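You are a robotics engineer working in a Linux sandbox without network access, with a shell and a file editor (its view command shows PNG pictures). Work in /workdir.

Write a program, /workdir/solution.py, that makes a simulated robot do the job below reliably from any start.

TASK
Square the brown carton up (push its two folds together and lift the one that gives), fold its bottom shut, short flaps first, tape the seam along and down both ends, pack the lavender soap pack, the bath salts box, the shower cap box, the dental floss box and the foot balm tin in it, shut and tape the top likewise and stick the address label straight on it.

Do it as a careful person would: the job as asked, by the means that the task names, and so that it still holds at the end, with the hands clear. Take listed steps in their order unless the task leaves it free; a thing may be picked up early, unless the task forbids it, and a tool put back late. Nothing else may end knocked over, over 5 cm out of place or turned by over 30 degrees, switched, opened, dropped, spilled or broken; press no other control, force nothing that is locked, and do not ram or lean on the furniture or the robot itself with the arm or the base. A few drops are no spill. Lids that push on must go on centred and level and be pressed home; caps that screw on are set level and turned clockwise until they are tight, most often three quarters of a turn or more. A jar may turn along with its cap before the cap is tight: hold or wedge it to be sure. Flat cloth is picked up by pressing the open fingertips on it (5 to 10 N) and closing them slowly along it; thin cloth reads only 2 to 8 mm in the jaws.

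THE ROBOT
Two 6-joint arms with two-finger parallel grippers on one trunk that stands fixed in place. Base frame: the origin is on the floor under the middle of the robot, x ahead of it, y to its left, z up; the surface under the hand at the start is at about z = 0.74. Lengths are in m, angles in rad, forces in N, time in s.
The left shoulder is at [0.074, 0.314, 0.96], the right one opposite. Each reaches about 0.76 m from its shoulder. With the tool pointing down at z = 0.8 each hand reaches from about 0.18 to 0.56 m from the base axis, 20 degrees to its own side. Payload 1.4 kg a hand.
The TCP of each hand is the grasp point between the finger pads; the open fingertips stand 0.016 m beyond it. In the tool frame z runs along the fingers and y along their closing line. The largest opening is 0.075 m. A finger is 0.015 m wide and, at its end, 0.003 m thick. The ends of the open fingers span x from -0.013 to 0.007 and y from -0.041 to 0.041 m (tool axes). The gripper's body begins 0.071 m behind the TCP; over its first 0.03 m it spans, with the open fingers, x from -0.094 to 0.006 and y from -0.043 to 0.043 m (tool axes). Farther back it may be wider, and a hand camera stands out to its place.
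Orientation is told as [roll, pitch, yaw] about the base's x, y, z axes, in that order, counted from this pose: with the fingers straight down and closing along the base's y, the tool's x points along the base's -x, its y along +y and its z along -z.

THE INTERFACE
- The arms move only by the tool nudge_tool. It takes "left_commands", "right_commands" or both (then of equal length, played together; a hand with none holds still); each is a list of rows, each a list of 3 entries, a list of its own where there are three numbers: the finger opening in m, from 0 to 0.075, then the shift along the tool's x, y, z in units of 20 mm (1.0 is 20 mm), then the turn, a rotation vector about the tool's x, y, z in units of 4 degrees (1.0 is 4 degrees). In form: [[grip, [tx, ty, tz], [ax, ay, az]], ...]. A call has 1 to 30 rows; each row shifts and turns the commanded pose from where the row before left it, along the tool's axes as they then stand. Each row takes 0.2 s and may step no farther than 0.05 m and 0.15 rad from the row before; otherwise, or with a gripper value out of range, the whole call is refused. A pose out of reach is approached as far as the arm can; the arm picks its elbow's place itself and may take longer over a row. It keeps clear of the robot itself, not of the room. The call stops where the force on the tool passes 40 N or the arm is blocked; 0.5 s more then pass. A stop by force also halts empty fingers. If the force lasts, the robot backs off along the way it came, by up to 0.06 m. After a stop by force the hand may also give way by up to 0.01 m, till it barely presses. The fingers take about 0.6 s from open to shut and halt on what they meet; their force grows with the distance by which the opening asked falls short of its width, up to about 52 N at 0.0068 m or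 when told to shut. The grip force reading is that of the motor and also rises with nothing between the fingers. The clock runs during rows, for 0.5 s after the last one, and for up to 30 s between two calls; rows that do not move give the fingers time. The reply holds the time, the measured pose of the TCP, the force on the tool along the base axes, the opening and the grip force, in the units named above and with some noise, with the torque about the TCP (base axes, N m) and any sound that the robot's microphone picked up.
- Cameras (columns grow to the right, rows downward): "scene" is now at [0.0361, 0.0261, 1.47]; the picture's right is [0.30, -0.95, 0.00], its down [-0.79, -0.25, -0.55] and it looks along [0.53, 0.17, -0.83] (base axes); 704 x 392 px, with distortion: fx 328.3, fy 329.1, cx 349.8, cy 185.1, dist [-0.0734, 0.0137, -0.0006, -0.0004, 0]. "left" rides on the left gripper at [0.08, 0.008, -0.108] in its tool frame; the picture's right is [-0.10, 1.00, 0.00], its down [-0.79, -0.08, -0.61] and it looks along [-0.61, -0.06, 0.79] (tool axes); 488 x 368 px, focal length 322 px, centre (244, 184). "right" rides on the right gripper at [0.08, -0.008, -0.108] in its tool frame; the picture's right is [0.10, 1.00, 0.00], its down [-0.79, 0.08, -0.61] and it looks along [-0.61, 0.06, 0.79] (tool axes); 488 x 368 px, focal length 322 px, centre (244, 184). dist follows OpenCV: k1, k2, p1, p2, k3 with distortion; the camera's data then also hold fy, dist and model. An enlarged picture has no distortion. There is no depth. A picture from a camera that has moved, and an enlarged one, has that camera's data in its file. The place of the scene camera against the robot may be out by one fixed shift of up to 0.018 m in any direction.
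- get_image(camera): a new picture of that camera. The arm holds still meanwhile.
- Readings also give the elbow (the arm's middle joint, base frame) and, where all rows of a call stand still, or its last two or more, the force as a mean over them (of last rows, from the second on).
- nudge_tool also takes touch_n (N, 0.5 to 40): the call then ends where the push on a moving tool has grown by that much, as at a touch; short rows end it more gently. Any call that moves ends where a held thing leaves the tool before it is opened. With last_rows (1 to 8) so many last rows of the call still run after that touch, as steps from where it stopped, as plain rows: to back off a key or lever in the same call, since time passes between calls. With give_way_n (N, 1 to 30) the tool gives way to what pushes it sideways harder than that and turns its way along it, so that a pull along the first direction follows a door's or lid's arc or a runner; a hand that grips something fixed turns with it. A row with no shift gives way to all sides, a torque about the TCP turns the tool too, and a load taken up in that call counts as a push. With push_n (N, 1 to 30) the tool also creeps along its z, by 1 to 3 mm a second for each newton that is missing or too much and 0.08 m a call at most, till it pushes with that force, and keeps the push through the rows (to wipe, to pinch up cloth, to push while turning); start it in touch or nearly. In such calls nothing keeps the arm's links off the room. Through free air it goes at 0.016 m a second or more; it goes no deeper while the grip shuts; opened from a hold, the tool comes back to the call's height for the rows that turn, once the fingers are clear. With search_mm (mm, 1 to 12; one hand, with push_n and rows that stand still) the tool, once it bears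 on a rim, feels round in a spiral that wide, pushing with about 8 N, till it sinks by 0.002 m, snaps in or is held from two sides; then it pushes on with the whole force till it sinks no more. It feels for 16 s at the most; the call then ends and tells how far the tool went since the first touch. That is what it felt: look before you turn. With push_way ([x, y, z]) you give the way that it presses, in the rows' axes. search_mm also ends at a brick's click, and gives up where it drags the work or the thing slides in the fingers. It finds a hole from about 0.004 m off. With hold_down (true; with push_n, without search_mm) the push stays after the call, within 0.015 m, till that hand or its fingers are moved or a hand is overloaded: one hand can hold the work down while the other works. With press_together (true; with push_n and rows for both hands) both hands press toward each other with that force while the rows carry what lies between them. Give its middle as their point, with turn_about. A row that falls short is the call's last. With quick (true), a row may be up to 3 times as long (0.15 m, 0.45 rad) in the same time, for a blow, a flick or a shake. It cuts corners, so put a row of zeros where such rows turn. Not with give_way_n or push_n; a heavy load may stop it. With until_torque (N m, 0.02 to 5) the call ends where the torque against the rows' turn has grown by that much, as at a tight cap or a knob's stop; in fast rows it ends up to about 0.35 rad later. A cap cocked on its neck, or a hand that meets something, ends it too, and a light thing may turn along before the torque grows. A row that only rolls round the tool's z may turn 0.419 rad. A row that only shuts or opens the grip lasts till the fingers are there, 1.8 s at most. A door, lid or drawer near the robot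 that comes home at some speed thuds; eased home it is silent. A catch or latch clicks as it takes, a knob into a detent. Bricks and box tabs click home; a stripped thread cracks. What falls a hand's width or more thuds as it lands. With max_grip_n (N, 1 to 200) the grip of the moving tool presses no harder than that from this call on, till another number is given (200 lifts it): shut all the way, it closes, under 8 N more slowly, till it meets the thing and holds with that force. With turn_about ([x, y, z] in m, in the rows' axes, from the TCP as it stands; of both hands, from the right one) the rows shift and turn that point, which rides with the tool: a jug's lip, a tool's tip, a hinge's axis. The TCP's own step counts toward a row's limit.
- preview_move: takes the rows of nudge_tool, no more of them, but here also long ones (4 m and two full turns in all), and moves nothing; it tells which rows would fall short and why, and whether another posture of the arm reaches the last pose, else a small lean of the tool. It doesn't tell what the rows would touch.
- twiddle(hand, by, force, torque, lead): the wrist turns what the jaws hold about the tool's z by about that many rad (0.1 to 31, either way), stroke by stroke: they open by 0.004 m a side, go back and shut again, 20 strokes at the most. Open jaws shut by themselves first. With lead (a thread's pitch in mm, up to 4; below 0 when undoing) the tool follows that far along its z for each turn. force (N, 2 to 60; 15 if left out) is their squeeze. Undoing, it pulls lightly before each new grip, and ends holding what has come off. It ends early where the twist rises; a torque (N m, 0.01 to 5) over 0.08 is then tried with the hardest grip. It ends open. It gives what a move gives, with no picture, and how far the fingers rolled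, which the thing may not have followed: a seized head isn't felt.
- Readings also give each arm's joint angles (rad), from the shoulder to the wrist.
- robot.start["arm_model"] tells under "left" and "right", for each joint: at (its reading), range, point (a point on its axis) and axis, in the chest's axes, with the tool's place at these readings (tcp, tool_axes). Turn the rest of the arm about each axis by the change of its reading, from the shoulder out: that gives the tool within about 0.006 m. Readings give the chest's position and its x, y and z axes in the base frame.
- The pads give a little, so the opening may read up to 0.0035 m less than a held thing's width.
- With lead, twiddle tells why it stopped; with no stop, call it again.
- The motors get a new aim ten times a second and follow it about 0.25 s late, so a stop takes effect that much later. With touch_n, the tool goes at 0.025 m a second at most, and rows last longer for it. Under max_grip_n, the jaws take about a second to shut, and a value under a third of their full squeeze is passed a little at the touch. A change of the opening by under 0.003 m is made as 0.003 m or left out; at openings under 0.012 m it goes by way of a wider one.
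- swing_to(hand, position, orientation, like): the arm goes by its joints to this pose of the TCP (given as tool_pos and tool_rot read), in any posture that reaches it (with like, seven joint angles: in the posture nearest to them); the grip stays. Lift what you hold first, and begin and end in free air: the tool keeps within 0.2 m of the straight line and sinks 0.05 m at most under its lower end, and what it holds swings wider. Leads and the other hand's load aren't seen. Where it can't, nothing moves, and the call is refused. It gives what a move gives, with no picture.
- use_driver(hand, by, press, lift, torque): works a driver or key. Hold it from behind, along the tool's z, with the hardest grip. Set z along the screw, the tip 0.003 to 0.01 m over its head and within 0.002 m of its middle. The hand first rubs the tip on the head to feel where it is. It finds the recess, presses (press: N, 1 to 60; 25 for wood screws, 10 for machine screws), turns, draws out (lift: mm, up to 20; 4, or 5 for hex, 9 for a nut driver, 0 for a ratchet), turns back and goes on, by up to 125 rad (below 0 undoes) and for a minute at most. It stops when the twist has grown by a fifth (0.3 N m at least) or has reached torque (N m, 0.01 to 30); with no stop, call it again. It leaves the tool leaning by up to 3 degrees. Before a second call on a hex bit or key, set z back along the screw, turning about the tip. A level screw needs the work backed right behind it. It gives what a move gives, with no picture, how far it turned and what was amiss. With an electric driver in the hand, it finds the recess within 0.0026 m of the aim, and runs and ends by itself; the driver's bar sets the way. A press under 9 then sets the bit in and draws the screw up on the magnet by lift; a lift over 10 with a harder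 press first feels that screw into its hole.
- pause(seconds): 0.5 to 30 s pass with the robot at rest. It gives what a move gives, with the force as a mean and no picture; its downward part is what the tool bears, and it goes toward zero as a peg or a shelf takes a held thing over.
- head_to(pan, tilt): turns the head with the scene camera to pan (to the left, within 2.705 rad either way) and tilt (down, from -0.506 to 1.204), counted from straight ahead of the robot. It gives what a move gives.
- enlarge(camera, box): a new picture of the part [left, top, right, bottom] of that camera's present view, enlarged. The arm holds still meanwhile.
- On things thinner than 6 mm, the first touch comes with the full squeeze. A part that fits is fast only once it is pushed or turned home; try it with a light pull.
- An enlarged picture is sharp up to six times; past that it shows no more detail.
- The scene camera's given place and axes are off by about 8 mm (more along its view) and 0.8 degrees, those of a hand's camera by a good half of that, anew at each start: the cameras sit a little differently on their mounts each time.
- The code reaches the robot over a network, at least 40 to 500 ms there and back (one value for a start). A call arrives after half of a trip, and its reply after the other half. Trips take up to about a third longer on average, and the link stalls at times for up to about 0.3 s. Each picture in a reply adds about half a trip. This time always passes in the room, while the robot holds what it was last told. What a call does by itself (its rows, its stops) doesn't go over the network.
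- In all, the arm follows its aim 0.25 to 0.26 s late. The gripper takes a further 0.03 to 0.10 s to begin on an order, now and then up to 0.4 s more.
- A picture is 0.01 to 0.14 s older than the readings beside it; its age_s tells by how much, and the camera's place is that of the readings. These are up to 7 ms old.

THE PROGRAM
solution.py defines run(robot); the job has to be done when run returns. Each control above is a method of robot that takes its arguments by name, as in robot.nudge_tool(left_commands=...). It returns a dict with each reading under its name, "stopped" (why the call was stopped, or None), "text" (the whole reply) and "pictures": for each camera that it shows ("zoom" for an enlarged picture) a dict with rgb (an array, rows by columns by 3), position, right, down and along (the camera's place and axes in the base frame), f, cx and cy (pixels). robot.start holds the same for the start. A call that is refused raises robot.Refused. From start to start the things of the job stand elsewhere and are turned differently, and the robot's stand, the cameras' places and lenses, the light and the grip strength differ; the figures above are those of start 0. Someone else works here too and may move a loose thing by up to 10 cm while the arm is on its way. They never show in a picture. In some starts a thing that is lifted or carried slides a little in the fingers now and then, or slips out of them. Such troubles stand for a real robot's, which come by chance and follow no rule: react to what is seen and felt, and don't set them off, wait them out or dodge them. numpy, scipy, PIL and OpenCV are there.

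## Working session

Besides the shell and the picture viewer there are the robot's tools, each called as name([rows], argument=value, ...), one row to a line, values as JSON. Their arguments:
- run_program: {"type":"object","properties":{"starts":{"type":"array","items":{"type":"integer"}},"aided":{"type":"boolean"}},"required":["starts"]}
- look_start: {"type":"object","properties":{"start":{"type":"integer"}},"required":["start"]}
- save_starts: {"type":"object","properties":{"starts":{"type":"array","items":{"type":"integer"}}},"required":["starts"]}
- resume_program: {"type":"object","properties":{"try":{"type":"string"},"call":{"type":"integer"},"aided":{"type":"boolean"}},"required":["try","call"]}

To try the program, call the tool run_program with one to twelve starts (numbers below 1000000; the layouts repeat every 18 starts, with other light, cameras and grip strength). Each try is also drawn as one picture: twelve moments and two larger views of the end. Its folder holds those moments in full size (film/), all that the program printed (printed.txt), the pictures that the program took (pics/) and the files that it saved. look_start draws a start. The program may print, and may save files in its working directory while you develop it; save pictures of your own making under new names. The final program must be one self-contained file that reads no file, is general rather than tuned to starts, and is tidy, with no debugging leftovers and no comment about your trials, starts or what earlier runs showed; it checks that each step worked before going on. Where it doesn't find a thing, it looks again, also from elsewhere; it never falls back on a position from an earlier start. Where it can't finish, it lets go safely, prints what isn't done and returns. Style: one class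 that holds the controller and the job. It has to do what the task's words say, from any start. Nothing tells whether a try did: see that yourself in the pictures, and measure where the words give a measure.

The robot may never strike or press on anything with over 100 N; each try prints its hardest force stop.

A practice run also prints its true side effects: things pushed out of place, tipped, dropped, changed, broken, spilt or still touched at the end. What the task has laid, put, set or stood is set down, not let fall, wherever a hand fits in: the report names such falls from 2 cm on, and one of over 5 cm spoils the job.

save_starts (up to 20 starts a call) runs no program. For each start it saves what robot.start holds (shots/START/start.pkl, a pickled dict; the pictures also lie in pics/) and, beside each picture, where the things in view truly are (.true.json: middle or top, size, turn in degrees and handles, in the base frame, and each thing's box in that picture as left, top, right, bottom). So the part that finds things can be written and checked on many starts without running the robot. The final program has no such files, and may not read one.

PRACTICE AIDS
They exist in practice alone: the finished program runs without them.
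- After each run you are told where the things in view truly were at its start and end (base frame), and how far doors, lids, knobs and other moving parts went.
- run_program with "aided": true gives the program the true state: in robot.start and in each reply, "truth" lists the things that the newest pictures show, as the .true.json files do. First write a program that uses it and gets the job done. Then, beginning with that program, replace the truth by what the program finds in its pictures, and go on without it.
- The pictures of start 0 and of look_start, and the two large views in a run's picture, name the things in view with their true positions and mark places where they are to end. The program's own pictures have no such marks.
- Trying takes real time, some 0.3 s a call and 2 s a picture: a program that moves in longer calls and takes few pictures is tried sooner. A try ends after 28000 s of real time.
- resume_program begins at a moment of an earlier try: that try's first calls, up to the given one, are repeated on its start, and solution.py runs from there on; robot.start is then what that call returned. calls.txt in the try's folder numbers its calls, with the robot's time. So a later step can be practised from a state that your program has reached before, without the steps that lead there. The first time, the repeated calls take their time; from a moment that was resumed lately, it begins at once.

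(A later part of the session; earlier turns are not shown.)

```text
truly, at the start (base frame, m): brown carton middle [0.379, 0.023, 0.742], turned -77.0 degrees; lavender soap pack middle [0.339, 0.287, 0.754], turned -87.0 degrees; brown carton inside top [0.336, 0.013, 0.818], turned -77.0 degrees; bath salts box middle [0.438, 0.247, 0.759], turned -167.0 degrees; shower cap box middle [0.44, 0.381, 0.751], turned 96.0 degrees; dental floss box middle [0.333, 0.392, 0.75], turned -95.0 degrees; foot balm tin middle [0.546, 0.271, 0.752], turned 167.0 degrees; address label middle [0.731, -0.111, 0.815], turned -102.0 degrees; brown carton front bottom flap middle [0.292, 0.003, 0.742], turned to 0.0 degrees (shut 90.0, open 0.0); brown carton left bottom flap middle [0.288, 0.038, 0.748], turned to 0.0 degrees (shut 90.0, open 0.0); brown carton back bottom flap middle [0.325, -0.143, 0.751], turned to 0.0 degrees (shut 90.0, open 0.0); brown carton left wall middle [0.371, 0.057, 0.748], turned to 2.0 degrees (shut 90.0, open 0.0); brown carton back wall middle [0.412, -0.124, 0.751], turned to 178.0 degrees (shut 90.0, open 0.0); brown carton front top flap middle [0.466, 0.042, 0.742], turned to 0.0 degrees (shut 90.0, open 0.0); brown carton left top flap middle [0.454, 0.076, 0.748], turned to 0.0 degrees (shut 90.0, open 0.0); brown carton back top flap middle [0.499, -0.104, 0.751], turned to 0.0 degrees (shut 90.0, open 0.0)
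truly, at the end (base frame, m): brown carton middle [0.472, 0.153, 0.792], turned -29.0 degrees; address label middle [0.423, 0.063, 0.845], turned -117.0 degrees; brown carton left top flap middle [0.369, 0.121, 0.839], turned to 90.0 degrees (shut 90.0, open 0.0); brown carton left wall middle [0.336, 0.14, 0.792], turned to 90.6 degrees (shut 90.0, open 0.0); brown carton front top flap middle [0.453, 0.119, 0.843], turned to 90.3 degrees (shut 90.0, open 0.0); wall lamp plug middle [0.598, 0.612, 1.122], turned -90.0 degrees; blue tape gun middle [0.553, -0.365, 0.769], turned -10.0 degrees; brown carton back top flap middle [0.414, 0.053, 0.843], turned to 90.2 degrees (shut 90.0, open 0.0)
truly, parts that move: brown carton front bottom flap turns from 90 (shut) to 0 (open) degrees: 0 at the start, -9 to 90.3 on the way, 90 at the end; brown carton left bottom flap turns from 90 (shut) to 0 (open) degrees: 0 at the start, -0.1 to 148.2 on the way, 89.7 at the end; brown carton back bottom flap turns from 90 (shut) to 0 (open) degrees: 0 at the start, -83.9 to 90.3 on the way, 90 at the end; brown carton left wall turns from 90 (shut) to 0 (open) degrees: 2 at the start, 2 to 135 on the way, 90.6 at the end; brown carton back wall turns from 90 (shut) to 0 (open) degrees: 178 at the start, 45 to 178 on the way, 89.4 at the end; brown carton front top flap turns from 90 (shut) to 0 (open) degrees: 0 at the start, -2.1 to 90.3 on the way, 90.3 at the end; brown carton left top flap turns from 90 (shut) to 0 (open) degrees: 0 at the start, -19.4 to 134.2 on the way, 90 at the end; brown carton back top flap turns from 90 (shut) to 0 (open) degrees: 0 at the start, -1.7 to 90.3 on the way, 90.2 at the end
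The carton is packed, taped and labelled.

start 107: the program ran to its end; ended at 1759 s after 790 calls; force stops 0; side effects: none; picture: runs/131_start107/film.png
truly, at the start (base frame, m): brown carton middle [0.325, -0.104, 0.742], turned -97.0 degrees; lavender soap pack middle [0.288, 0.191, 0.754], turned -162.0 degrees; brown carton inside top [0.281, -0.099, 0.818], turned -97.0 degrees; bath salts box middle [0.364, 0.092, 0.759], turned -103.0 degrees; shower cap box middle [0.446, 0.114, 0.751], turned -127.0 degrees; dental floss box middle [0.268, 0.339, 0.75], turned 151.0 degrees; foot balm tin middle [0.399, 0.204, 0.752], turned -50.0 degrees; address label middle [0.574, -0.249, 0.815], turned -71.0 degrees; brown carton left wall middle [0.329, -0.07, 0.748], turned to 2.0 degrees (shut 90.0, open 0.0); brown carton left bottom flap middle [0.245, -0.06, 0.748], turned to 0.0 degrees (shut 90.0, open 0.0); brown carton front bottom flap middle [0.237, -0.094, 0.742], turned to 0.0 degrees (shut 90.0, open 0.0); brown carton back wall middle [0.308, -0.253, 0.751], turned to 178.0 degrees (shut 90.0, open 0.0); brown carton left top flap middle [0.414, -0.079, 0.748], turned to 0.0 degrees (shut 90.0, open 0.0); brown carton front top flap middle [0.414, -0.115, 0.742], turned to 0.0 degrees (shut 90.0, open 0.0); brown carton back bottom flap middle [0.22, -0.243, 0.751], turned to 0.0 degrees (shut 90.0, open 0.0); brown carton back top flap middle [0.396, -0.264, 0.751], turned to 0.0 degrees (shut 90.0, open 0.0)
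truly, at the end (base frame, m): brown carton middle [0.412, -0.092, 0.792], turned 145.0 degrees; address label middle [0.44, -0.057, 0.845], turned -125.0 degrees; wall lamp plug middle [0.498, 0.512, 1.122], turned -90.0 degrees; blue tape gun middle [0.412, -0.466, 0.769], turned 7.0 degrees; brown carton front top flap middle [0.434, -0.061, 0.843], turned to 90.2 degrees (shut 90.0, open 0.0)
truly, parts that move: brown carton left wall turns from 90 (shut) to 0 (open) degrees: 2 at the start, 2 to 135 on the way, 90.4 at the end; brown carton left bottom flap turns from 90 (shut) to 0 (open) degrees: 0 at the start, 0 to 149.9 on the way, 89.7 at the end; brown carton front bottom flap turns from 90 (shut) to 0 (open) degrees: 0 at the start, -6.7 to 90.3 on the way, 90 at the end; brown carton back wall turns from 90 (shut) to 0 (open) degrees: 178 at the start, 45 to 178 on the way, 89.6 at the end; brown carton left top flap turns from 90 (shut) to 0 (open) degrees: 0 at the start, -19.2 to 134.4 on the way, 90 at the end; brown carton front top flap turns from 90 (shut) to 0 (open) degrees: 0 at the start, -3.1 to 90.3 on the way, 90.2 at the end; brown carton back bottom flap turns from 90 (shut) to 0 (open) degrees: 0 at the start, -88.7 to 90.3 on the way, 90 at the end; brown carton back top flap turns from 90 (shut) to 0 (open) degrees: 0 at the start, -2.8 to 90.4 on the way, 90.3 at the end
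?said right hand out of reach, approached as far as the arm can: row 3 (row 3: the arm would meet the robot's body;  raise_flap:1512 square_up:1658
?said right hand out of reach, approached as far as the arm can: row 22 (row 22: the arm would meet the robot's body travel:979 square_up:1661
?said right hand out of reach, approached as far as the arm can: row 1 (row 1: the arm would meet the robot's body;  travel:979 stand_on_end:2065 turn_over:2134
? step 11 the dental floss box is not between the fingers pack:2609 take:2152 check_grip:2166
The carton is packed, taped and labelled.

start 110: the program ran to its end; ended at 1947 s after 852 calls; force stops 0; side effects: pc gun is still touched; picture: runs/131_start110/film.png
truly, at the start (base frame, m): brown carton middle [0.298, 0.084, 0.742], turned -95.0 degrees; lavender soap pack middle [0.351, 0.502, 0.754], turned 3.0 degrees; brown carton inside top [0.253, 0.088, 0.818], turned -95.0 degrees; bath salts box middle [0.31, 0.286, 0.759], turned -138.0 degrees; shower cap box middle [0.334, 0.407, 0.751], turned -97.0 degrees; dental floss box middle [0.434, 0.345, 0.75], turned 90.0 degrees; foot balm tin middle [0.254, 0.429, 0.752], turned 131.0 degrees; brown carton back wall middle [0.286, -0.065, 0.751], turned to 178.0 degrees (shut 90.0, open 0.0); brown carton back bottom flap middle [0.197, -0.058, 0.751], turned to 0.0 degrees (shut 90.0, open 0.0); brown carton back top flap middle [0.374, -0.072, 0.751], turned to 0.0 degrees (shut 90.0, open 0.0); brown carton left wall middle [0.3, 0.119, 0.748], turned to 2.0 degrees (shut 90.0, open 0.0); brown carton front bottom flap middle [0.209, 0.092, 0.742], turned to 0.0 degrees (shut 90.0, open 0.0); brown carton left bottom flap middle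 [0.216, 0.126, 0.748], turned to 0.0 degrees (shut 90.0, open 0.0); brown carton front top flap middle [0.386, 0.077, 0.742], turned to 0.0 degrees (shut 90.0, open 0.0); brown carton left top flap middle [0.385, 0.113, 0.748], turned to 0.0 degrees (shut 90.0, open 0.0); wall lamp plug middle [0.498, 0.662, 1.122], turned -90.0 degrees
truly, at the end (base frame, m): brown carton middle [0.591, -0.491, 0.792], turned 135.0 degrees; address label middle [0.635, -0.138, 0.815], turned -82.0 degrees; blue tape gun middle [0.41, -0.404, 0.846], turned -114.0 degrees; brown carton right wall middle [0.567, -0.358, 0.792], turned to 90.4 degrees (shut 90.0, open 0.0); brown carton right top flap middle [0.593, -0.385, 0.839], turned to 90.0 degrees (shut 90.0, open 0.0); brown carton front top flap middle [0.618, -0.464, 0.843], turned to 90.2 degrees (shut 90.0, open 0.0); brown carton front bottom flap middle [0.618, -0.464, 0.742], turned to 90.0 degrees (shut 90.0, open 0.0); brown carton back top flap middle [0.673, -0.41, 0.843], turned to 90.3 degrees (shut 90.0, open 0.0); brown carton back bottom flap middle [0.673, -0.41, 0.742], turned to 90.0 degrees (shut 90.0, open 0.0); brown carton back wall middle [0.7, -0.383, 0.792], turned to 89.6 degrees (shut 90.0, open 0.0); label feeder middle [0.661, -0.134, 0.777], turned -82.0 degrees
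truly, parts that move: brown carton back wall turns from 90 (shut) to 0 (open) degrees: 178 at the start, 45 to 178 on the way, 89.6 at the end; brown carton back bottom flap turns from 90 (shut) to 0 (open) degrees: 0 at the start, -81.1 to 90.3 on the way, 90 at the end; brown carton back top flap turns from 90 (shut) to 0 (open) degrees: 0 at the start, -3.6 to 90.3 on the way, 90.3 at the end; brown carton left wall turns from 90 (shut) to 0 (open) degrees: 2 at the start, 2 to 135 on the way, 90.4 at the end; brown carton front bottom flap turns from 90 (shut) to 0 (open) degrees: 0 at the start, -7.4 to 90.3 on the way, 90 at the end; brown carton left bottom flap turns from 90 (shut) to 0 (open) degrees: 0 at the start, 0 to 149.2 on the way, 89.7 at the end; brown carton front top flap turns from 90 (shut) to 0 (open) degrees: 0 at the start, -2.9 to 90.3 on the way, 90.2 at the end; brown carton left top flap turns from 90 (shut) to 0 (open) degrees: 0 at the start, -18.9 to 134.2 on the way, 90 at the end
? step 1 the arm was stopped: stopped in row 5 (right hand): the held thing left the tool; the commanded pose is now the measured one <lambda>:2769 move_gun:2195 take:2157 move:812
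? step 10 the shower cap box is not between the fingers pack:2609 take:2152 check_grip:2166
?said the left forearm leant on something, up to 8 N drag:1952 arrange:1841 crease:1776
?said the left forearm leant on something, up to 12 N drag:1954 arrange:1841 crease:1776
?said the left forearm leant on something, up to 8 N leave_flap:1897 drag:1955 arrange:1841
?said right hand out of reach, approached as far as the arm can: row 4 (row 4: the arm would meet the other arm; sho lift_gun:2467 tape:2410
?desync right [18, 123, 29, -189, 1, 22]
?look again 0.03278060815508621
?look again 0.08992810066846664
?look again 0.08828636321065211
? step 16 the carton does not stand as it should tape:2415 look_over:1425
?look again 0.08828636321065211
?look again 0.09054861175627124
?look again 0.0891856326562412
?look again 0.0891856326562412
?look again 0.08611749696784518
?look again 0.08869241893247974
? step 16 the carton does not stand as it should tape:2397 arrange:1839 look_over:1425
?look again 0.08869241893247974
?look again 0.08630047701334341
?look again 0.0887465356801592
?look again 0.0887465356801592
?look again 0.0834592703038048
?look again 0.08857220417126745
? step 16 the carton does not stand as it should tape:2397 arrange:1839 look_over:1425
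?look again 0.08857220417126745
?look again 0.0821126814319864
?look again 0.09005808159166995
? step 16 the carton has been moved tape:2403 press_shut:2368 glance:1862 confirm:1315
?look again 0.038402102690014955
?look again 0.08258894424476068
?look again 0.09094595344412722
? step 16 the carton has been moved tape:2403 press_shut:2368 glance:1862 confirm:1315
?look again 0.035487536825526515
?look again 0.08162520257351565
?look again 0.08830236908679742
? step 16 the carton has been moved tape:2403 press_shut:2368 glance:1862 confirm:1315
?look again 0.034480905243578885
?look again 0.0824855934959732
?look again 0.09039963532130774
? step 16 the carton has been moved tape:2403 press_shut:2368 glance:1862 confirm:1315

start 113: the program ran to its end; ended at 1537 s after 736 calls; force stops 0; side effects: none; picture: runs/131_start113/film.png
truly, at the start (base frame, m): lavender soap pack middle [0.336, 0.112, 0.754], turned -93.0 degrees; brown carton inside top [0.309, -0.075, 0.818], turned -93.0 degrees; bath salts box middle [0.435, 0.38, 0.759], turned 28.0 degrees; shower cap box middle [0.503, 0.182, 0.751], turned -86.0 degrees; dental floss box middle [0.486, 0.281, 0.75], turned 60.0 degrees; foot balm tin middle [0.368, 0.215, 0.752], turned -22.0 degrees; address label middle [0.694, -0.202, 0.815], turned -69.0 degrees; brown carton front bottom flap middle [0.265, -0.073, 0.742], turned to 0.0 degrees (shut 90.0, open 0.0); brown carton back wall middle [0.345, -0.228, 0.751], turned to 178.0 degrees (shut 90.0, open 0.0); brown carton left wall middle [0.355, -0.043, 0.748], turned to 2.0 degrees (shut 90.0, open 0.0); brown carton left bottom flap middle [0.27, -0.038, 0.748], turned to 0.0 degrees (shut 90.0, open 0.0); brown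 carton back bottom flap middle [0.257, -0.223, 0.751], turned to 0.0 degrees (shut 90.0, open 0.0); brown carton front top flap middle [0.442, -0.083, 0.742], turned to 0.0 degrees (shut 90.0, open 0.0); brown carton left top flap middle [0.44, -0.047, 0.748], turned to 0.0 degrees (shut 90.0, open 0.0); brown carton back top flap middle [0.434, -0.232, 0.751], turned to 0.0 degrees (shut 90.0, open 0.0); wall lamp plug middle [0.548, 0.512, 1.122], turned -90.0 degrees
truly, at the end (base frame, m): brown carton middle [0.38, -0.168, 0.792], turned 134.0 degrees; address label middle [0.412, -0.128, 0.845], turned -136.0 degrees; wall lamp plug middle [0.548, 0.512, 1.122], turned -90.0 degrees; brown carton front top flap middle [0.407, -0.141, 0.843], turned to 90.2 degrees (shut 90.0, open 0.0); blue tape gun middle [0.499, -0.464, 0.769], turned -9.0 degrees; brown carton left top flap middle [0.488, -0.168, 0.839], turned to 90.0 degrees (shut 90.0, open 0.0); brown carton left wall middle [0.514, -0.196, 0.792], turned to 90.8 degrees (shut 90.0, open 0.0); brown carton right top flap middle [0.384, -0.063, 0.839], turned to 90.0 degrees (shut 90.0, open 0.0); brown carton back top flap middle [0.465, -0.089, 0.843], turned to 90.3 degrees (shut 90.0, open 0.0); brown carton right wall middle [0.358, -0.035, 0.792], turned to 90.8 degrees (shut 90.0, open 0.0)
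truly, parts that move: brown carton front bottom flap turns from 90 (shut) to 0 (open) degrees: 0 at the start, -11.9 to 90.4 on the way, 90 at the end; brown carton back wall turns from 90 (shut) to 0 (open) degrees: 178 at the start, 45 to 178 on the way, 89.2 at the end; brown carton left wall turns from 90 (shut) to 0 (open) degrees: 2 at the start, 2 to 135 on the way, 90.8 at the end; brown carton left bottom flap turns from 90 (shut) to 0 (open) degrees: 0 at the start, -1.4 to 143.8 on the way, 89.7 at the end; brown carton back bottom flap turns from 90 (shut) to 0 (open) degrees: 0 at the start, -83.8 to 90.3 on the way, 90 at the end; brown carton front top flap turns from 90 (shut) to 0 (open) degrees: 0 at the start, -3.5 to 90.3 on the way, 90.2 at the end; brown carton left top flap turns from 90 (shut) to 0 (open) degrees: 0 at the start, -20.6 to 133.2 on the way, 90 at the end; brown carton back top flap turns from 90 (shut) to 0 (open) degrees: 0 at the start, -2 to 90.3 on the way, 90.3 at the end
? step 19 the arm was stopped: stopped in row 6 (right hand): the held thing left the tool; the commanded pose is now the measured one <lambda>:2774 move_gun:2195 take:2157 move:812
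The carton is packed, taped and labelled.

start 117: the program ran to its end; ended at 858 s after 367 calls; force stops 0; side effects: none; picture: runs/131_start117/film.png
truly, at the start (base frame, m): brown carton middle [0.39, -0.009, 0.742], turned -94.0 degrees; lavender soap pack middle [0.247, 0.201, 0.754], turned -23.0 degrees; brown carton inside top [0.345, -0.005, 0.818], turned -94.0 degrees; bath salts box middle [0.32, 0.286, 0.759], turned 7.0 degrees; shower cap box middle [0.41, 0.227, 0.751], turned -90.0 degrees; dental floss box middle [0.445, 0.325, 0.75], turned 57.0 degrees; foot balm tin middle [0.326, 0.407, 0.752], turned 90.0 degrees; address label middle [0.591, -0.138, 0.815], turned -92.0 degrees; brown carton front bottom flap middle [0.301, -0.002, 0.742], turned to 0.0 degrees (shut 90.0, open 0.0); brown carton left bottom flap middle [0.308, 0.032, 0.748], turned to 0.0 degrees (shut 90.0, open 0.0); brown carton back bottom flap middle [0.291, -0.152, 0.751], turned to 0.0 degrees (shut 90.0, open 0.0); brown carton left wall middle [0.392, 0.027, 0.748], turned to 2.0 degrees (shut 90.0, open 0.0); brown carton back wall middle [0.379, -0.158, 0.751], turned to 178.0 degrees (shut 90.0, open 0.0); brown carton left top flap middle [0.477, 0.021, 0.748], turned to 0.0 degrees (shut 90.0, open 0.0); brown carton front top flap middle [0.478, -0.015, 0.742], turned to 0.0 degrees (shut 90.0, open 0.0); brown carton back top flap middle [0.468, -0.164, 0.751], turned to 0.0 degrees (shut 90.0, open 0.0)
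truly, at the end (base frame, m): brown carton middle [0.508, -0.169, 0.866], turned 120.0 degrees; lavender soap pack middle [0.247, 0.201, 0.754], turned -23.0 degrees; brown carton inside top [0.442, -0.207, 0.911], turned 120.0 degrees; bath salts box middle [0.32, 0.286, 0.759], turned 7.0 degrees; shower cap box middle [0.41, 0.227, 0.751], turned -90.0 degrees; dental floss box middle [0.445, 0.325, 0.75], turned 57.0 degrees; foot balm tin middle [0.326, 0.407, 0.752], turned 90.0 degrees; address label middle [0.591, -0.138, 0.815], turned -92.0 degrees; brown carton back wall middle [0.372, -0.239, 0.866], turned to 92.5 degrees (shut 90.0, open 0.0); brown carton back bottom flap middle [0.405, -0.221, 0.917], turned to 90.3 degrees (shut 90.0, open 0.0); brown carton left bottom flap middle [0.478, -0.268, 0.912], turned to 91.9 degrees (shut 90.0, open 0.0); brown carton left wall middle [0.495, -0.302, 0.866], turned to 87.5 degrees (shut 90.0, open 0.0); brown carton back top flap middle [0.372, -0.239, 0.778], turned to 0.5 degrees (shut 90.0, open 0.0); brown carton right bottom flap middle [0.402, -0.141, 0.911], turned to 93.2 degrees (shut 90.0, open 0.0); brown carton front bottom flap middle [0.475, -0.188, 0.917], turned to 90.4 degrees (shut 90.0, open 0.0); wall lamp plug middle [0.498, 0.612, 1.122], turned -90.0 degrees
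truly, parts that move: brown carton front bottom flap turns from 90 (shut) to 0 (open) degrees: 0 at the start, -7.7 to 90.4 on the way, 90.4 at the end; brown carton left bottom flap turns from 90 (shut) to 0 (open) degrees: 0 at the start, 0 to 152.4 on the way, 91.9 at the end; brown carton back bottom flap turns from 90 (shut) to 0 (open) degrees: 0 at the start, -87.8 to 90.4 on the way, 90.3 at the end; brown carton left wall turns from 90 (shut) to 0 (open) degrees: 2 at the start, 2 to 135 on the way, 87.5 at the end; brown carton back wall turns from 90 (shut) to 0 (open) degrees: 178 at the start, 45 to 178 on the way, 92.5 at the end; brown carton left top flap turns from 90 (shut) to 0 (open) degrees: 0 at the start, -0.3 to 0 on the way, -0.2 at the end; brown carton front top flap turns from 90 (shut) to 0 (open) degrees: 0 at the start, 0 to 3 on the way, 1.7 at the end; brown carton back top flap turns from 90 (shut) to 0 (open) degrees: 0 at the start, -1.3 to 1.7 on the way, 0.5 at the end
ould meet the other arm; sho roll:2279 roll_down:2353 run_tape:2451
?said the left forearm leant on something, up to 12 N roll:2279 roll_down:2353 run_tape:2451
?said the left forearm leant on something, up to 12 N roll:2279 roll_down:2353 run_tape:2451
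?said the left forearm leant on something, up to 12 N roll:2279 roll_down:2353 run_tape:2451
?said the left forearm leant on something, up to 12 N roll:2279 roll_down:2353 run_tape:2451
?said the left forearm leant on something, up to 12 N roll:2279 roll_down:2353 run_tape:2451
?said the left forearm leant on something, up to 12 N roll:2279 roll_down:2353 run_tape:2451
?said the left forearm leant on something, up to 12 N roll:2279 roll_down:2353 run_tape:2451
?said the left forearm leant on something, up to 12 N roll:2279 roll_down:2353 run_tape:2451
?said the left forearm leant on something, up to 12 N roll:2279 roll_down:2353 run_tape:2451
?said the left forearm leant on something, up to 12 N roll:2279 roll_down:2353 run_tape:2451
?said the left forearm leant on something, up to 12 N roll:2279 roll_down:2353 run_tape:2451
?said the left forearm leant on something, up to 12 N roll:2279 roll_down:2353 run_tape:2451
?said the left forearm leant on something, up to 12 N roll:2279 roll_down:2353 run_tape:2451
?said the left forearm leant on something, up to 12 N roll:2279 roll_down:2353 run_tape:2451
?said the left forearm leant on something, up to 12 N roll:2279 lift_gun:2465 tape:2410
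?said the left forearm leant on something, up to 12 N roll:2279 lift_gun:2465 tape:2410
?said the left forearm leant on something, up to 12 N roll:2279 lift_gun:2466 tape:2410
?said the left forearm leant on something, up to 11 N roll:2279 lift_gun:2466 tape:2410
?said the left forearm leant on something, up to 12 N lift_gun:2467 tape:2410
? step 6 the tape gun does not get round the corner tape:2408 run_tape:2451 roll_down:2354
?said the left forearm leant on something, up to 12 N grip:808 release:2169 let_go:2748
?said the left forearm leant on something, up to 10 N let_go:2751
? step 6 the right hand cannot reach that far tape:2394 move_gun:2195 take:2145 travel:962
? step 6 the right hand cannot reach that far tape:2394 move_gun:2195 take:2145 travel:962
? step 6 the right hand cannot reach that far tape:2394 move_gun:2195 take:2145 travel:962
? step 6 the right hand cannot reach that far tape:2394 move_gun:2195 take:2145 travel:962
? step 6 the right hand cannot reach that far tape:2394 move_gun:2195 take:2145 travel:962

start 118: the program ran to its end; ended at 1645 s after 765 calls; force stops 0; side effects: none; picture: runs/131_start118/film.png
truly, at the start (base frame, m): lavender soap pack middle [0.397, 0.047, 0.754], turned 100.0 degrees; brown carton inside top [0.33, -0.12, 0.818], turned -95.0 degrees; bath salts box middle [0.299, 0.207, 0.759], turned -24.0 degrees; shower cap box middle [0.487, 0.109, 0.751], turned -96.0 degrees; dental floss box middle [0.452, 0.25, 0.75], turned 20.0 degrees; foot balm tin middle [0.406, 0.15, 0.752], turned 100.0 degrees; address label middle [0.603, -0.29, 0.815], turned -91.0 degrees; brown carton back wall middle [0.36, -0.273, 0.751], turned to 178.0 degrees (shut 90.0, open 0.0); brown carton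 back bottom flap middle [0.271, -0.265, 0.751], turned to 0.0 degrees (shut 90.0, open 0.0); brown carton left wall middle [0.377, -0.089, 0.748], turned to 2.0 degrees (shut 90.0, open 0.0); brown carton front bottom flap middle [0.286, -0.115, 0.742], turned to 0.0 degrees (shut 90.0, open 0.0); brown carton left bottom flap middle [0.293, -0.081, 0.748], turned to 0.0 degrees (shut 90.0, open 0.0); brown carton back top flap middle [0.448, -0.282, 0.751], turned to 0.0 degrees (shut 90.0, open 0.0); brown carton front top flap middle [0.462, -0.132, 0.742], turned to 0.0 degrees (shut 90.0, open 0.0); brown carton left top flap middle [0.462, -0.097, 0.748], turned to 0.0 degrees (shut 90.0, open 0.0); wall lamp plug middle [0.548, 0.462, 1.122], turned -90.0 degrees
truly, at the end (base frame, m): brown carton middle [0.51, 0.011, 0.792], turned -29.0 degrees; address label middle [0.484, -0.037, 0.845], turned -119.0 degrees; wall lamp plug middle [0.548, 0.462, 1.122], turned -90.0 degrees; blue tape gun middle [0.464, -0.505, 0.769], turned 24.0 degrees; brown carton back wall middle [0.435, -0.123, 0.792], turned to 89.6 degrees (shut 90.0, open 0.0); wall lamp cord middle [0.545, 0.396, 1.343]; brown carton back top flap middle [0.453, -0.089, 0.843], turned to 90.2 degrees (shut 90.0, open 0.0)
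truly, parts that move: brown carton back wall turns from 90 (shut) to 0 (open) degrees: 178 at the start, 45 to 178 on the way, 89.6 at the end; brown carton back bottom flap turns from 90 (shut) to 0 (open) degrees: 0 at the start, -88 to 90.4 on the way, 90 at the end; brown carton left wall turns from 90 (shut) to 0 (open) degrees: 2 at the start, 2 to 135 on the way, 90.4 at the end; brown carton front bottom flap turns from 90 (shut) to 0 (open) degrees: 0 at the start, -11.5 to 90.4 on the way, 90 at the end; brown carton left bottom flap turns from 90 (shut) to 0 (open) degrees: 0 at the start, -2.3 to 154.7 on the way, 89.7 at the end; brown carton back top flap turns from 90 (shut) to 0 (open) degrees: 0 at the start, -2 to 90.3 on the way, 90.2 at the end; brown carton front top flap turns from 90 (shut) to 0 (open) degrees: 0 at the start, -2.9 to 90.3 on the way, 90.3 at the end; brown carton left top flap turns from 90 (shut) to 0 (open) degrees: 0 at the start, -20.5 to 134.4 on the way, 90 at the end
?said right hand out of reach, approached as far as the arm can: row 6 (row 6: the arm would meet the robot's body;  travel:979 stand_on_end:2065 turn_over:2134
?still dental floss box [30, -19, 0] 0.045499753137097844
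? step 11 the dental floss box has been moved pack:2609 take:2147
The carton is packed, taped and labelled.

start 124: the program ran to its end; ended at 1588 s after 704 calls; force stops 0; side effects: none; picture: runs/131_start124/film.png
truly, at the start (base frame, m): brown carton middle [0.504, -0.092, 0.742], turned -99.0 degrees; lavender soap pack middle [0.321, 0.158, 0.754], turned -161.0 degrees; brown carton inside top [0.459, -0.085, 0.818], turned -99.0 degrees; bath salts box middle [0.437, 0.117, 0.759], turned -154.0 degrees; shower cap box middle [0.336, 0.249, 0.751], turned -40.0 degrees; dental floss box middle [0.452, 0.203, 0.75], turned 165.0 degrees; foot balm tin middle [0.389, 0.339, 0.752], turned 112.0 degrees; address label middle [0.7, -0.255, 0.815], turned -90.0 degrees; blue tape gun middle [0.437, -0.44, 0.769], turned -13.0 degrees; brown carton left bottom flap middle [0.425, -0.044, 0.748], turned to 0.0 degrees (shut 90.0, open 0.0); brown carton right bottom flap middle [0.392, -0.262, 0.744], turned to -0.0 degrees (shut 90.0, open 0.0); brown carton front bottom flap middle [0.416, -0.078, 0.742], turned to 0.0 degrees (shut 90.0, open 0.0); brown carton back bottom flap middle [0.393, -0.227, 0.751], turned to 0.0 degrees (shut 90.0, open 0.0); brown carton left wall middle [0.509, -0.057, 0.748], turned to 2.0 degrees (shut 90.0, open 0.0); brown carton right wall middle [0.476, -0.275, 0.744], turned to 2.0 degrees (shut 90.0, open 0.0); brown carton back wall middle [0.481, -0.24, 0.751], turned to 178.0 degrees (shut 90.0, open 0.0)
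truly, at the end (base frame, m): brown carton middle [0.354, -0.116, 0.792], turned 139.0 degrees; address label middle [0.397, -0.086, 0.845], turned -131.0 degrees; blue tape gun middle [0.433, -0.442, 0.769], turned -13.0 degrees; wall lamp plug middle [0.548, 0.512, 1.122], turned -90.0 degrees; brown carton front top flap middle [0.379, -0.087, 0.843], turned to 90.2 degrees (shut 90.0, open 0.0); brown carton left top flap middle [0.461, -0.107, 0.839], turned to 90.0 degrees (shut 90.0, open 0.0); brown carton left wall middle [0.489, -0.132, 0.792], turned to 90.4 degrees (shut 90.0, open 0.0)
truly, parts that move: brown carton left bottom flap turns from 90 (shut) to 0 (open) degrees: 0 at the start, -0.2 to 154.7 on the way, 89.7 at the end; brown carton right bottom flap turns from 90 (shut) to 0 (open) degrees: -0 at the start, -0.1 to 156.5 on the way, 89.7 at the end; brown carton front bottom flap turns from 90 (shut) to 0 (open) degrees: 0 at the start, -14 to 90.4 on the way, 90 at the end; brown carton back bottom flap turns from 90 (shut) to 0 (open) degrees: 0 at the start, -78.2 to 90.4 on the way, 90 at the end; brown carton left wall turns from 90 (shut) to 0 (open) degrees: 2 at the start, 2 to 135 on the way, 90.4 at the end; brown carton right wall turns from 90 (shut) to 0 (open) degrees: 2 at the start, 2 to 135 on the way, 90.4 at the end; brown carton back wall turns from 90 (shut) to 0 (open) degrees: 178 at the start, 45 to 178 on the way, 89.6 at the end; brown carton right top flap turns from 90 (shut) to 0 (open) degrees: -0 at the start, -18.2 to 146.1 on the way, 90 at the end
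The carton is packed, taped and labelled.

start 121: the program ran to its end; ended at 1618 s after 727 calls; force stops 0; side effects: none; picture: runs/131_start121/film.png
truly, at the start (base frame, m): lavender soap pack middle [0.347, 0.072, 0.754], turned 123.0 degrees; brown carton inside top [0.384, -0.099, 0.818], turned -103.0 degrees; bath salts box middle [0.486, 0.066, 0.759], turned -7.0 degrees; shower cap box middle [0.446, 0.258, 0.751], turned -111.0 degrees; dental floss box middle [0.29, 0.272, 0.75], turned -25.0 degrees; foot balm tin middle [0.385, 0.172, 0.752], turned -78.0 degrees; address label middle [0.665, -0.236, 0.815], turned -117.0 degrees; wall lamp plug middle [0.548, 0.462, 1.122], turned -90.0 degrees; brown carton right bottom flap middle [0.303, -0.27, 0.744], turned to -0.0 degrees (shut 90.0, open 0.0); blue tape gun middle [0.461, -0.53, 0.769], turned -10.0 degrees; brown carton right wall middle [0.386, -0.29, 0.744], turned to 2.0 degrees (shut 90.0, open 0.0); brown carton back bottom flap middle [0.307, -0.235, 0.751], turned to 0.0 degrees (shut 90.0, open 0.0); brown carton back wall middle [0.394, -0.256, 0.751], turned to 178.0 degrees (shut 90.0, open 0.0); brown carton right top flap middle [0.469, -0.309, 0.744], turned to -0.0 degrees (shut 90.0, open 0.0); brown carton back top flap middle [0.48, -0.276, 0.751], turned to 0.0 degrees (shut 90.0, open 0.0); wall lamp cord middle [0.545, 0.396, 1.343]
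truly, at the end (base frame, m): brown carton middle [0.429, -0.134, 0.792], turned 148.0 degrees; address label middle [0.454, -0.097, 0.845], turned -121.0 degrees; wall lamp plug middle [0.548, 0.462, 1.122], turned -90.0 degrees; blue tape gun middle [0.456, -0.531, 0.769], turned -9.0 degrees; brown carton front top flap middle [0.45, -0.102, 0.843], turned to 90.2 degrees (shut 90.0, open 0.0); wall lamp cord middle [0.545, 0.396, 1.343]
truly, parts that move: brown carton right bottom flap turns from 90 (shut) to 0 (open) degrees: -0 at the start, -2.6 to 153.1 on the way, 89.7 at the end; brown carton right wall turns from 90 (shut) to 0 (open) degrees: 2 at the start, 2 to 135 on the way, 90.5 at the end; brown carton back bottom flap turns from 90 (shut) to 0 (open) degrees: 0 at the start, -87.9 to 90.4 on the way, 90 at the end; brown carton back wall turns from 90 (shut) to 0 (open) degrees: 178 at the start, 45 to 178 on the way, 89.5 at the end; brown carton right top flap turns from 90 (shut) to 0 (open) degrees: -0 at the start, -18.5 to 146.1 on the way, 89.9 at the end; brown carton back top flap turns from 90 (shut) to 0 (open) degrees: 0 at the start, -2.5 to 90.3 on the way, 90.2 at the end; brown carton front bottom flap turns from 90 (shut) to 0 (open) degrees: 0 at the start, -8.2 to 90.4 on the way, 90 at the end; brown carton left bottom flap turns from 90 (shut) to 0 (open) degrees: 0 at the start, -3.5 to 156.3 on the way, 89.7 at the end
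The carton is packed, taped and labelled.

start 115: the program ran to its end; ended at 1206 s after 515 calls; force stops 0; side effects: none; picture: runs/131_start115/film.png
truly, at the start (base frame, m): brown carton middle [0.426, 0.039, 0.742], turned -92.0 degrees; lavender soap pack middle [0.353, 0.226, 0.754], turned 92.0 degrees; brown carton inside top [0.381, 0.041, 0.818], turned -92.0 degrees; bath salts box middle [0.33, 0.336, 0.759], turned 92.0 degrees; shower cap box middle [0.433, 0.288, 0.751], turned -112.0 degrees; dental floss box middle [0.385, 0.445, 0.75], turned 28.0 degrees; foot balm tin middle [0.248, 0.269, 0.752], turned 164.0 degrees; address label middle [0.635, -0.202, 0.815], turned -69.0 degrees; blue tape gun middle [0.433, -0.408, 0.769], turned -7.0 degrees; brown carton left bottom flap middle [0.342, 0.078, 0.748], turned to 0.0 degrees (shut 90.0, open 0.0); brown carton left wall middle [0.427, 0.074, 0.748], turned to 2.0 degrees (shut 90.0, open 0.0); brown carton front bottom flap middle [0.337, 0.043, 0.742], turned to 0.0 degrees (shut 90.0, open 0.0); brown carton right bottom flap middle [0.333, -0.142, 0.744], turned to -0.0 degrees (shut 90.0, open 0.0); brown carton left top flap middle [0.512, 0.071, 0.748], turned to 0.0 degrees (shut 90.0, open 0.0); brown carton right wall middle [0.418, -0.146, 0.744], turned to 2.0 degrees (shut 90.0, open 0.0); brown carton back bottom flap middle [0.331, -0.107, 0.751], turned to 0.0 degrees (shut 90.0, open 0.0)
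truly, at the end (base frame, m): lavender soap pack middle [0.353, 0.226, 0.754], turned 92.0 degrees; brown carton inside top [0.448, -0.183, 0.911], turned 120.0 degrees; bath salts box middle [0.33, 0.336, 0.759], turned 92.0 degrees; shower cap box middle [0.433, 0.288, 0.751], turned -112.0 degrees; dental floss box middle [0.385, 0.445, 0.75], turned 28.0 degrees; foot balm tin middle [0.248, 0.269, 0.752], turned 164.0 degrees; address label middle [0.635, -0.202, 0.815], turned -69.0 degrees; blue tape gun middle [0.261, -0.272, 0.789], turned 98.0 degrees; brown carton back wall middle [0.378, -0.216, 0.866], turned to 92.6 degrees (shut 90.0, open 0.0); brown carton back bottom flap middle [0.411, -0.197, 0.917], turned to 90.3 degrees (shut 90.0, open 0.0); brown carton back top flap middle [0.377, -0.216, 0.778], turned to -1.2 degrees (shut 90.0, open 0.0); brown carton left wall middle [0.502, -0.277, 0.866], turned to 87.4 degrees (shut 90.0, open 0.0); brown carton left bottom flap middle [0.485, -0.243, 0.913], turned to 90.9 degrees (shut 90.0, open 0.0); wall lamp plug middle [0.498, 0.612, 1.122], turned -90.0 degrees; brown carton left top flap middle [0.502, -0.277, 0.782], turned to -0.3 degrees (shut 90.0, open 0.0); brown carton front bottom flap middle [0.481, -0.164, 0.917], turned to 90.3 degrees (shut 90.0, open 0.0)
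truly, parts that move: brown carton left bottom flap turns from 90 (shut) to 0 (open) degrees: 0 at the start, 0 to 151 on the way, 90.9 at the end; brown carton left wall turns from 90 (shut) to 0 (open) degrees: 2 at the start, 2 to 135 on the way, 87.4 at the end; brown carton front bottom flap turns from 90 (shut) to 0 (open) degrees: 0 at the start, -10.5 to 90.3 on the way, 90.3 at the end; brown carton right bottom flap turns from 90 (shut) to 0 (open) degrees: -0 at the start, -0 to 147.8 on the way, 90.2 at the end; brown carton left top flap turns from 90 (shut) to 0 (open) degrees: 0 at the start, -0.3 to 0 on the way, -0.3 at the end; brown carton right wall turns from 90 (shut) to 0 (open) degrees: 2 at the start, 2 to 135 on the way, 87.4 at the end; brown carton back bottom flap turns from 90 (shut) to 0 (open) degrees: 0 at the start, -83 to 90.3 on the way, 90.3 at the end; brown carton back wall turns from 90 (shut) to 0 (open) degrees: 178 at the start, 45 to 178 on the way, 92.6 at the end
e left forearm leant on something, up to 10 N roll:2279 roll_down:2353 run_tape:2451
?said the left forearm leant on something, up to 13 N roll:2279 roll_down:2353 run_tape:2451
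?said the left forearm leant on something, up to 10 N roll:2279 roll_down:2353 run_tape:2451
?said the left forearm leant on something, up to 13 N roll:2279 roll_down:2353 run_tape:2451
?said the left forearm leant on something, up to 13 N roll:2279 roll_down:2353 run_tape:2451
?said the left forearm leant on something, up to 13 N roll:2279 roll_down:2353 run_tape:2451
?said the left forearm leant on something, up to 13 N roll:2279 lift_gun:2465 tape:2410
?said the left forearm leant on something, up to 13 N roll:2279 lift_gun:2465 tape:2410
?said right hand out of reach, approached as far as the arm can: row 1 (row 1: the arm would meet the other arm; sho roll:2279 lift_gun:2466 tape:2410
?said the left forearm leant on something, up to 12 N roll:2279 lift_gun:2466 tape:2410
?said right hand out of reach, approached as far as the arm can: row 1 (row 1: the arm would meet the other arm; sho roll:2279 lift_gun:2466 tape:2410
?said the left forearm leant on something, up to 12 N roll:2279 lift_gun:2466 tape:2410
?said right hand out of reach, approached as far as the arm can: row 1 (row 1: the arm would meet the other arm; sho lift_gun:2467 tape:2410
?said the left forearm leant on something, up to 12 N lift_gun:2467 tape:2410
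? step 6 the tape gun does not get round the corner tape:2408 run_tape:2451 roll_down:2354
?said the left forearm leant on something, up to 12 N grip:808 release:2169 let_go:2748
?said the left forearm leant on something, up to 10 N let_go:2751
?said the left forearm leant on something, up to 4 N travel:979 lay:2175 let_go:2747
? step 6 there is no free way for the right arm tape:2394 move_gun:2195 take:2145 travel:970
?desync right [3, 2, -9, -6, -67, 3]
?desync right [-3, -15, -7, 2, -67, -2]
? step 6 the right hand cannot reach that far tape:2394 move_gun:2195 take:2145 travel:962
?still gun [-51, 97, 0] 0.03662248223503743
? step 6 the gun is nowhere to be seen tape:2402 take:2146 still_there:1140 find:1115
?still gun [-51, 97, 0] 0.03634400885272977
? step 6 the gun is nowhere to be seen tape:2402 take:2146 still_there:1140 find:1115
?still gun [-51, 96, 0] 0.03634942069375363
? step 6 the gun is nowhere to be seen tape:2402 take:2146 still_there:1140 find:1115
?still gun [-51, 97, 0] 0.03629029020151542
? step 6 the gun has been moved tape:2402 take:2147
```

```bash
cd /workdir; for s in 117 115; do echo == $s; sed -n '/^# 6 /,/^? step/p' runs/131_start$s/log.txt | sed 's/, /,/g; s/  */ /g; s/\]\[/]\n[/g; s/?said/\n?said/g; s/hold l/\nhold l/' | grep -v '^!ripple\|^!survey\|^seen\|^$' > /tmp/x.txt; grep -v '^\[\|leant\|other arm' /tmp/x.txt | cut -c1-190 | head -24; grep -n -m3 -B2 'leant\|other arm' /tmp/x.txt | cut -c1-170; done
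```

```text
== 117
# 6 taping the bottom t=462 cpu=68
!here [ 90.022 91.203 0.039 88.094 27.333 24.092 -0.047 28.887 -0.082 13.982 40.484 134.936] [-51]
!there [ 0.421 -0.236 141.765 89.861 92.268 0.05 69.33 23.953 38. -0.069 46.128 -0.082 -57.971 51.292 147.227] [6]
!drag 18 [7,8] right 0 [-0.08 -1. 63. ] [385,-103,84] [421,-236,142] [0]
!glance right [-2,-2,-2] [-2,0,2,0] [18,49]
flap l[425,38,136]F[0,0,2]w23.8 r[-83,-44,87]F[0,0,0]w2.7 BBF=45 C[519,75,867]y113t90 FBF=44.5 RBF=93.4 
!here [91.508 83.958 0.019 81.363 33.111 33.526 -0.064 20. 0.04 30. 21.121 40. ] [-89]
!there [ 0.424 -0.216 121.608 94.188 91.964 0.042 64.91 34.5 30.481 -0.076 46.909 -0.081 -52.114 53.779 143.967] [7]
!drag 1 [8] left 2 [-0.08 -1. 63. ] [424,-216,122] [0]
!glance left [1,-3,2] [-1,0,1,0] [11,78]
flap l[84,45,83]F[0,0,0]w2.7 r[-330,104,133]F[0,0,0]w23.6 BBF=44.2 C[473,-106,866]y86t90 FBF=45.9 RBF=93.4 
!here [ 91.881 87.541 0.042 79.401 36.237 30.312 -0.065 41.033 -0.081 -50.57 54.674 138.029] [8]
!canturn [6]
MOVED brown carton [0,8,-1,-3,3] travel:979 take:2145 tape:2402
found gun r [353,-509,-130] [-24,-9,-1] 34
!glance left [-4,-9,2] [-3,0,1,0] [24,102]
shut l[70,11,46]F[3,0,19]w34.4 r[-205,181,-42]F[-1,0,-1]w21.9 C[499,-161,866]y120t90 RBF=93.3 
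!open [(15755,5),(9164,0)]
? step 6 the tape gun has shifted in the fingers tape:2405 line_up:2316
== 115
# 6 taping the bottom t=427 cpu=63
!here [ 86.557 76.129 0.05 90. 27.64 25.814 -0.052 20. -0.082 11.662 42.025 136.738] [-59]
!there [ 0.431 -0.185 124.978 94.661 98.926 0.006 86.436 35.62 29.08 -0.064 43.363 -0.081 -55.645 54.353 147.604] [9]
!drag 1 [4] right 0 [ -0.08 1. -26. ] [431,-185,125] [0]
!glance right [-1,-1,1] [0,0,0,0] [3,96]
flap l[465,77,136]F[0,0,2]w23.8 r[-85,-42,83]F[0,0,0]w2.4 BBF=46.3 C[498,-12,867]y101t90 FBF=46.7 
MOVED brown carton [-3,-1,-4,0,-1] grip:808 leave_flap:1896 drag:1955
!here [ 92.512 89.933 0.046 90. 32.123 27.229 -0.071 31.73 -0.082 -58.455 42.415 175.622] [5]
!canturn [6]
found gun r [344,-415,25] [-3,1,-1] 24
!glance left [1,-3,0] [-2,0,0,0] [15,100]
shut l[81,4,50]F[2,0,17]w34.7 r[-163,233,-41]F[0,-1,-2]w22.0 C[499,-146,866]y123t90 
!open [(16967,5),(3940,0)]
hold l[84,-53,51]F[1,0,12]w40.3 r[-75,-23,236]F[0,1,7]w22.0 C[499,-146,866]y123t90 
MOVED brown carton [4,4,0,1,0] roll:2279 run_tape:2450 tape:2408
? step 6 the tape gun does not get round the corner tape:2408 run_tape:2451 roll_down:2354
62-[ -56 0 8 t -7 6 0 T -62 2 12 a -1 1 g 0 0 rip]
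63-[ -69 0 8 t -8 6 0 T -73 2 13 a -1 1 g 0 1 rip]
64:?said the left forearm leant on something,up to 9 N roll:2279 run_tape:2449 tape:2408
65-[ -73 -7 8 t -8 6 0 T -78 -8 12 a -6 -1 g 0 0 ]
66:?said the left forearm leant on something,up to 11 N roll:2279 run_tape:2450 tape:2408
67-[ -73 -11 9 t -12 9 0 T -77 -6 12 a -5 -1 g 1 0 ]
68:?said the left forearm leant on something,up to 9 N roll:2279 run_tape:2450 tape:2408
```

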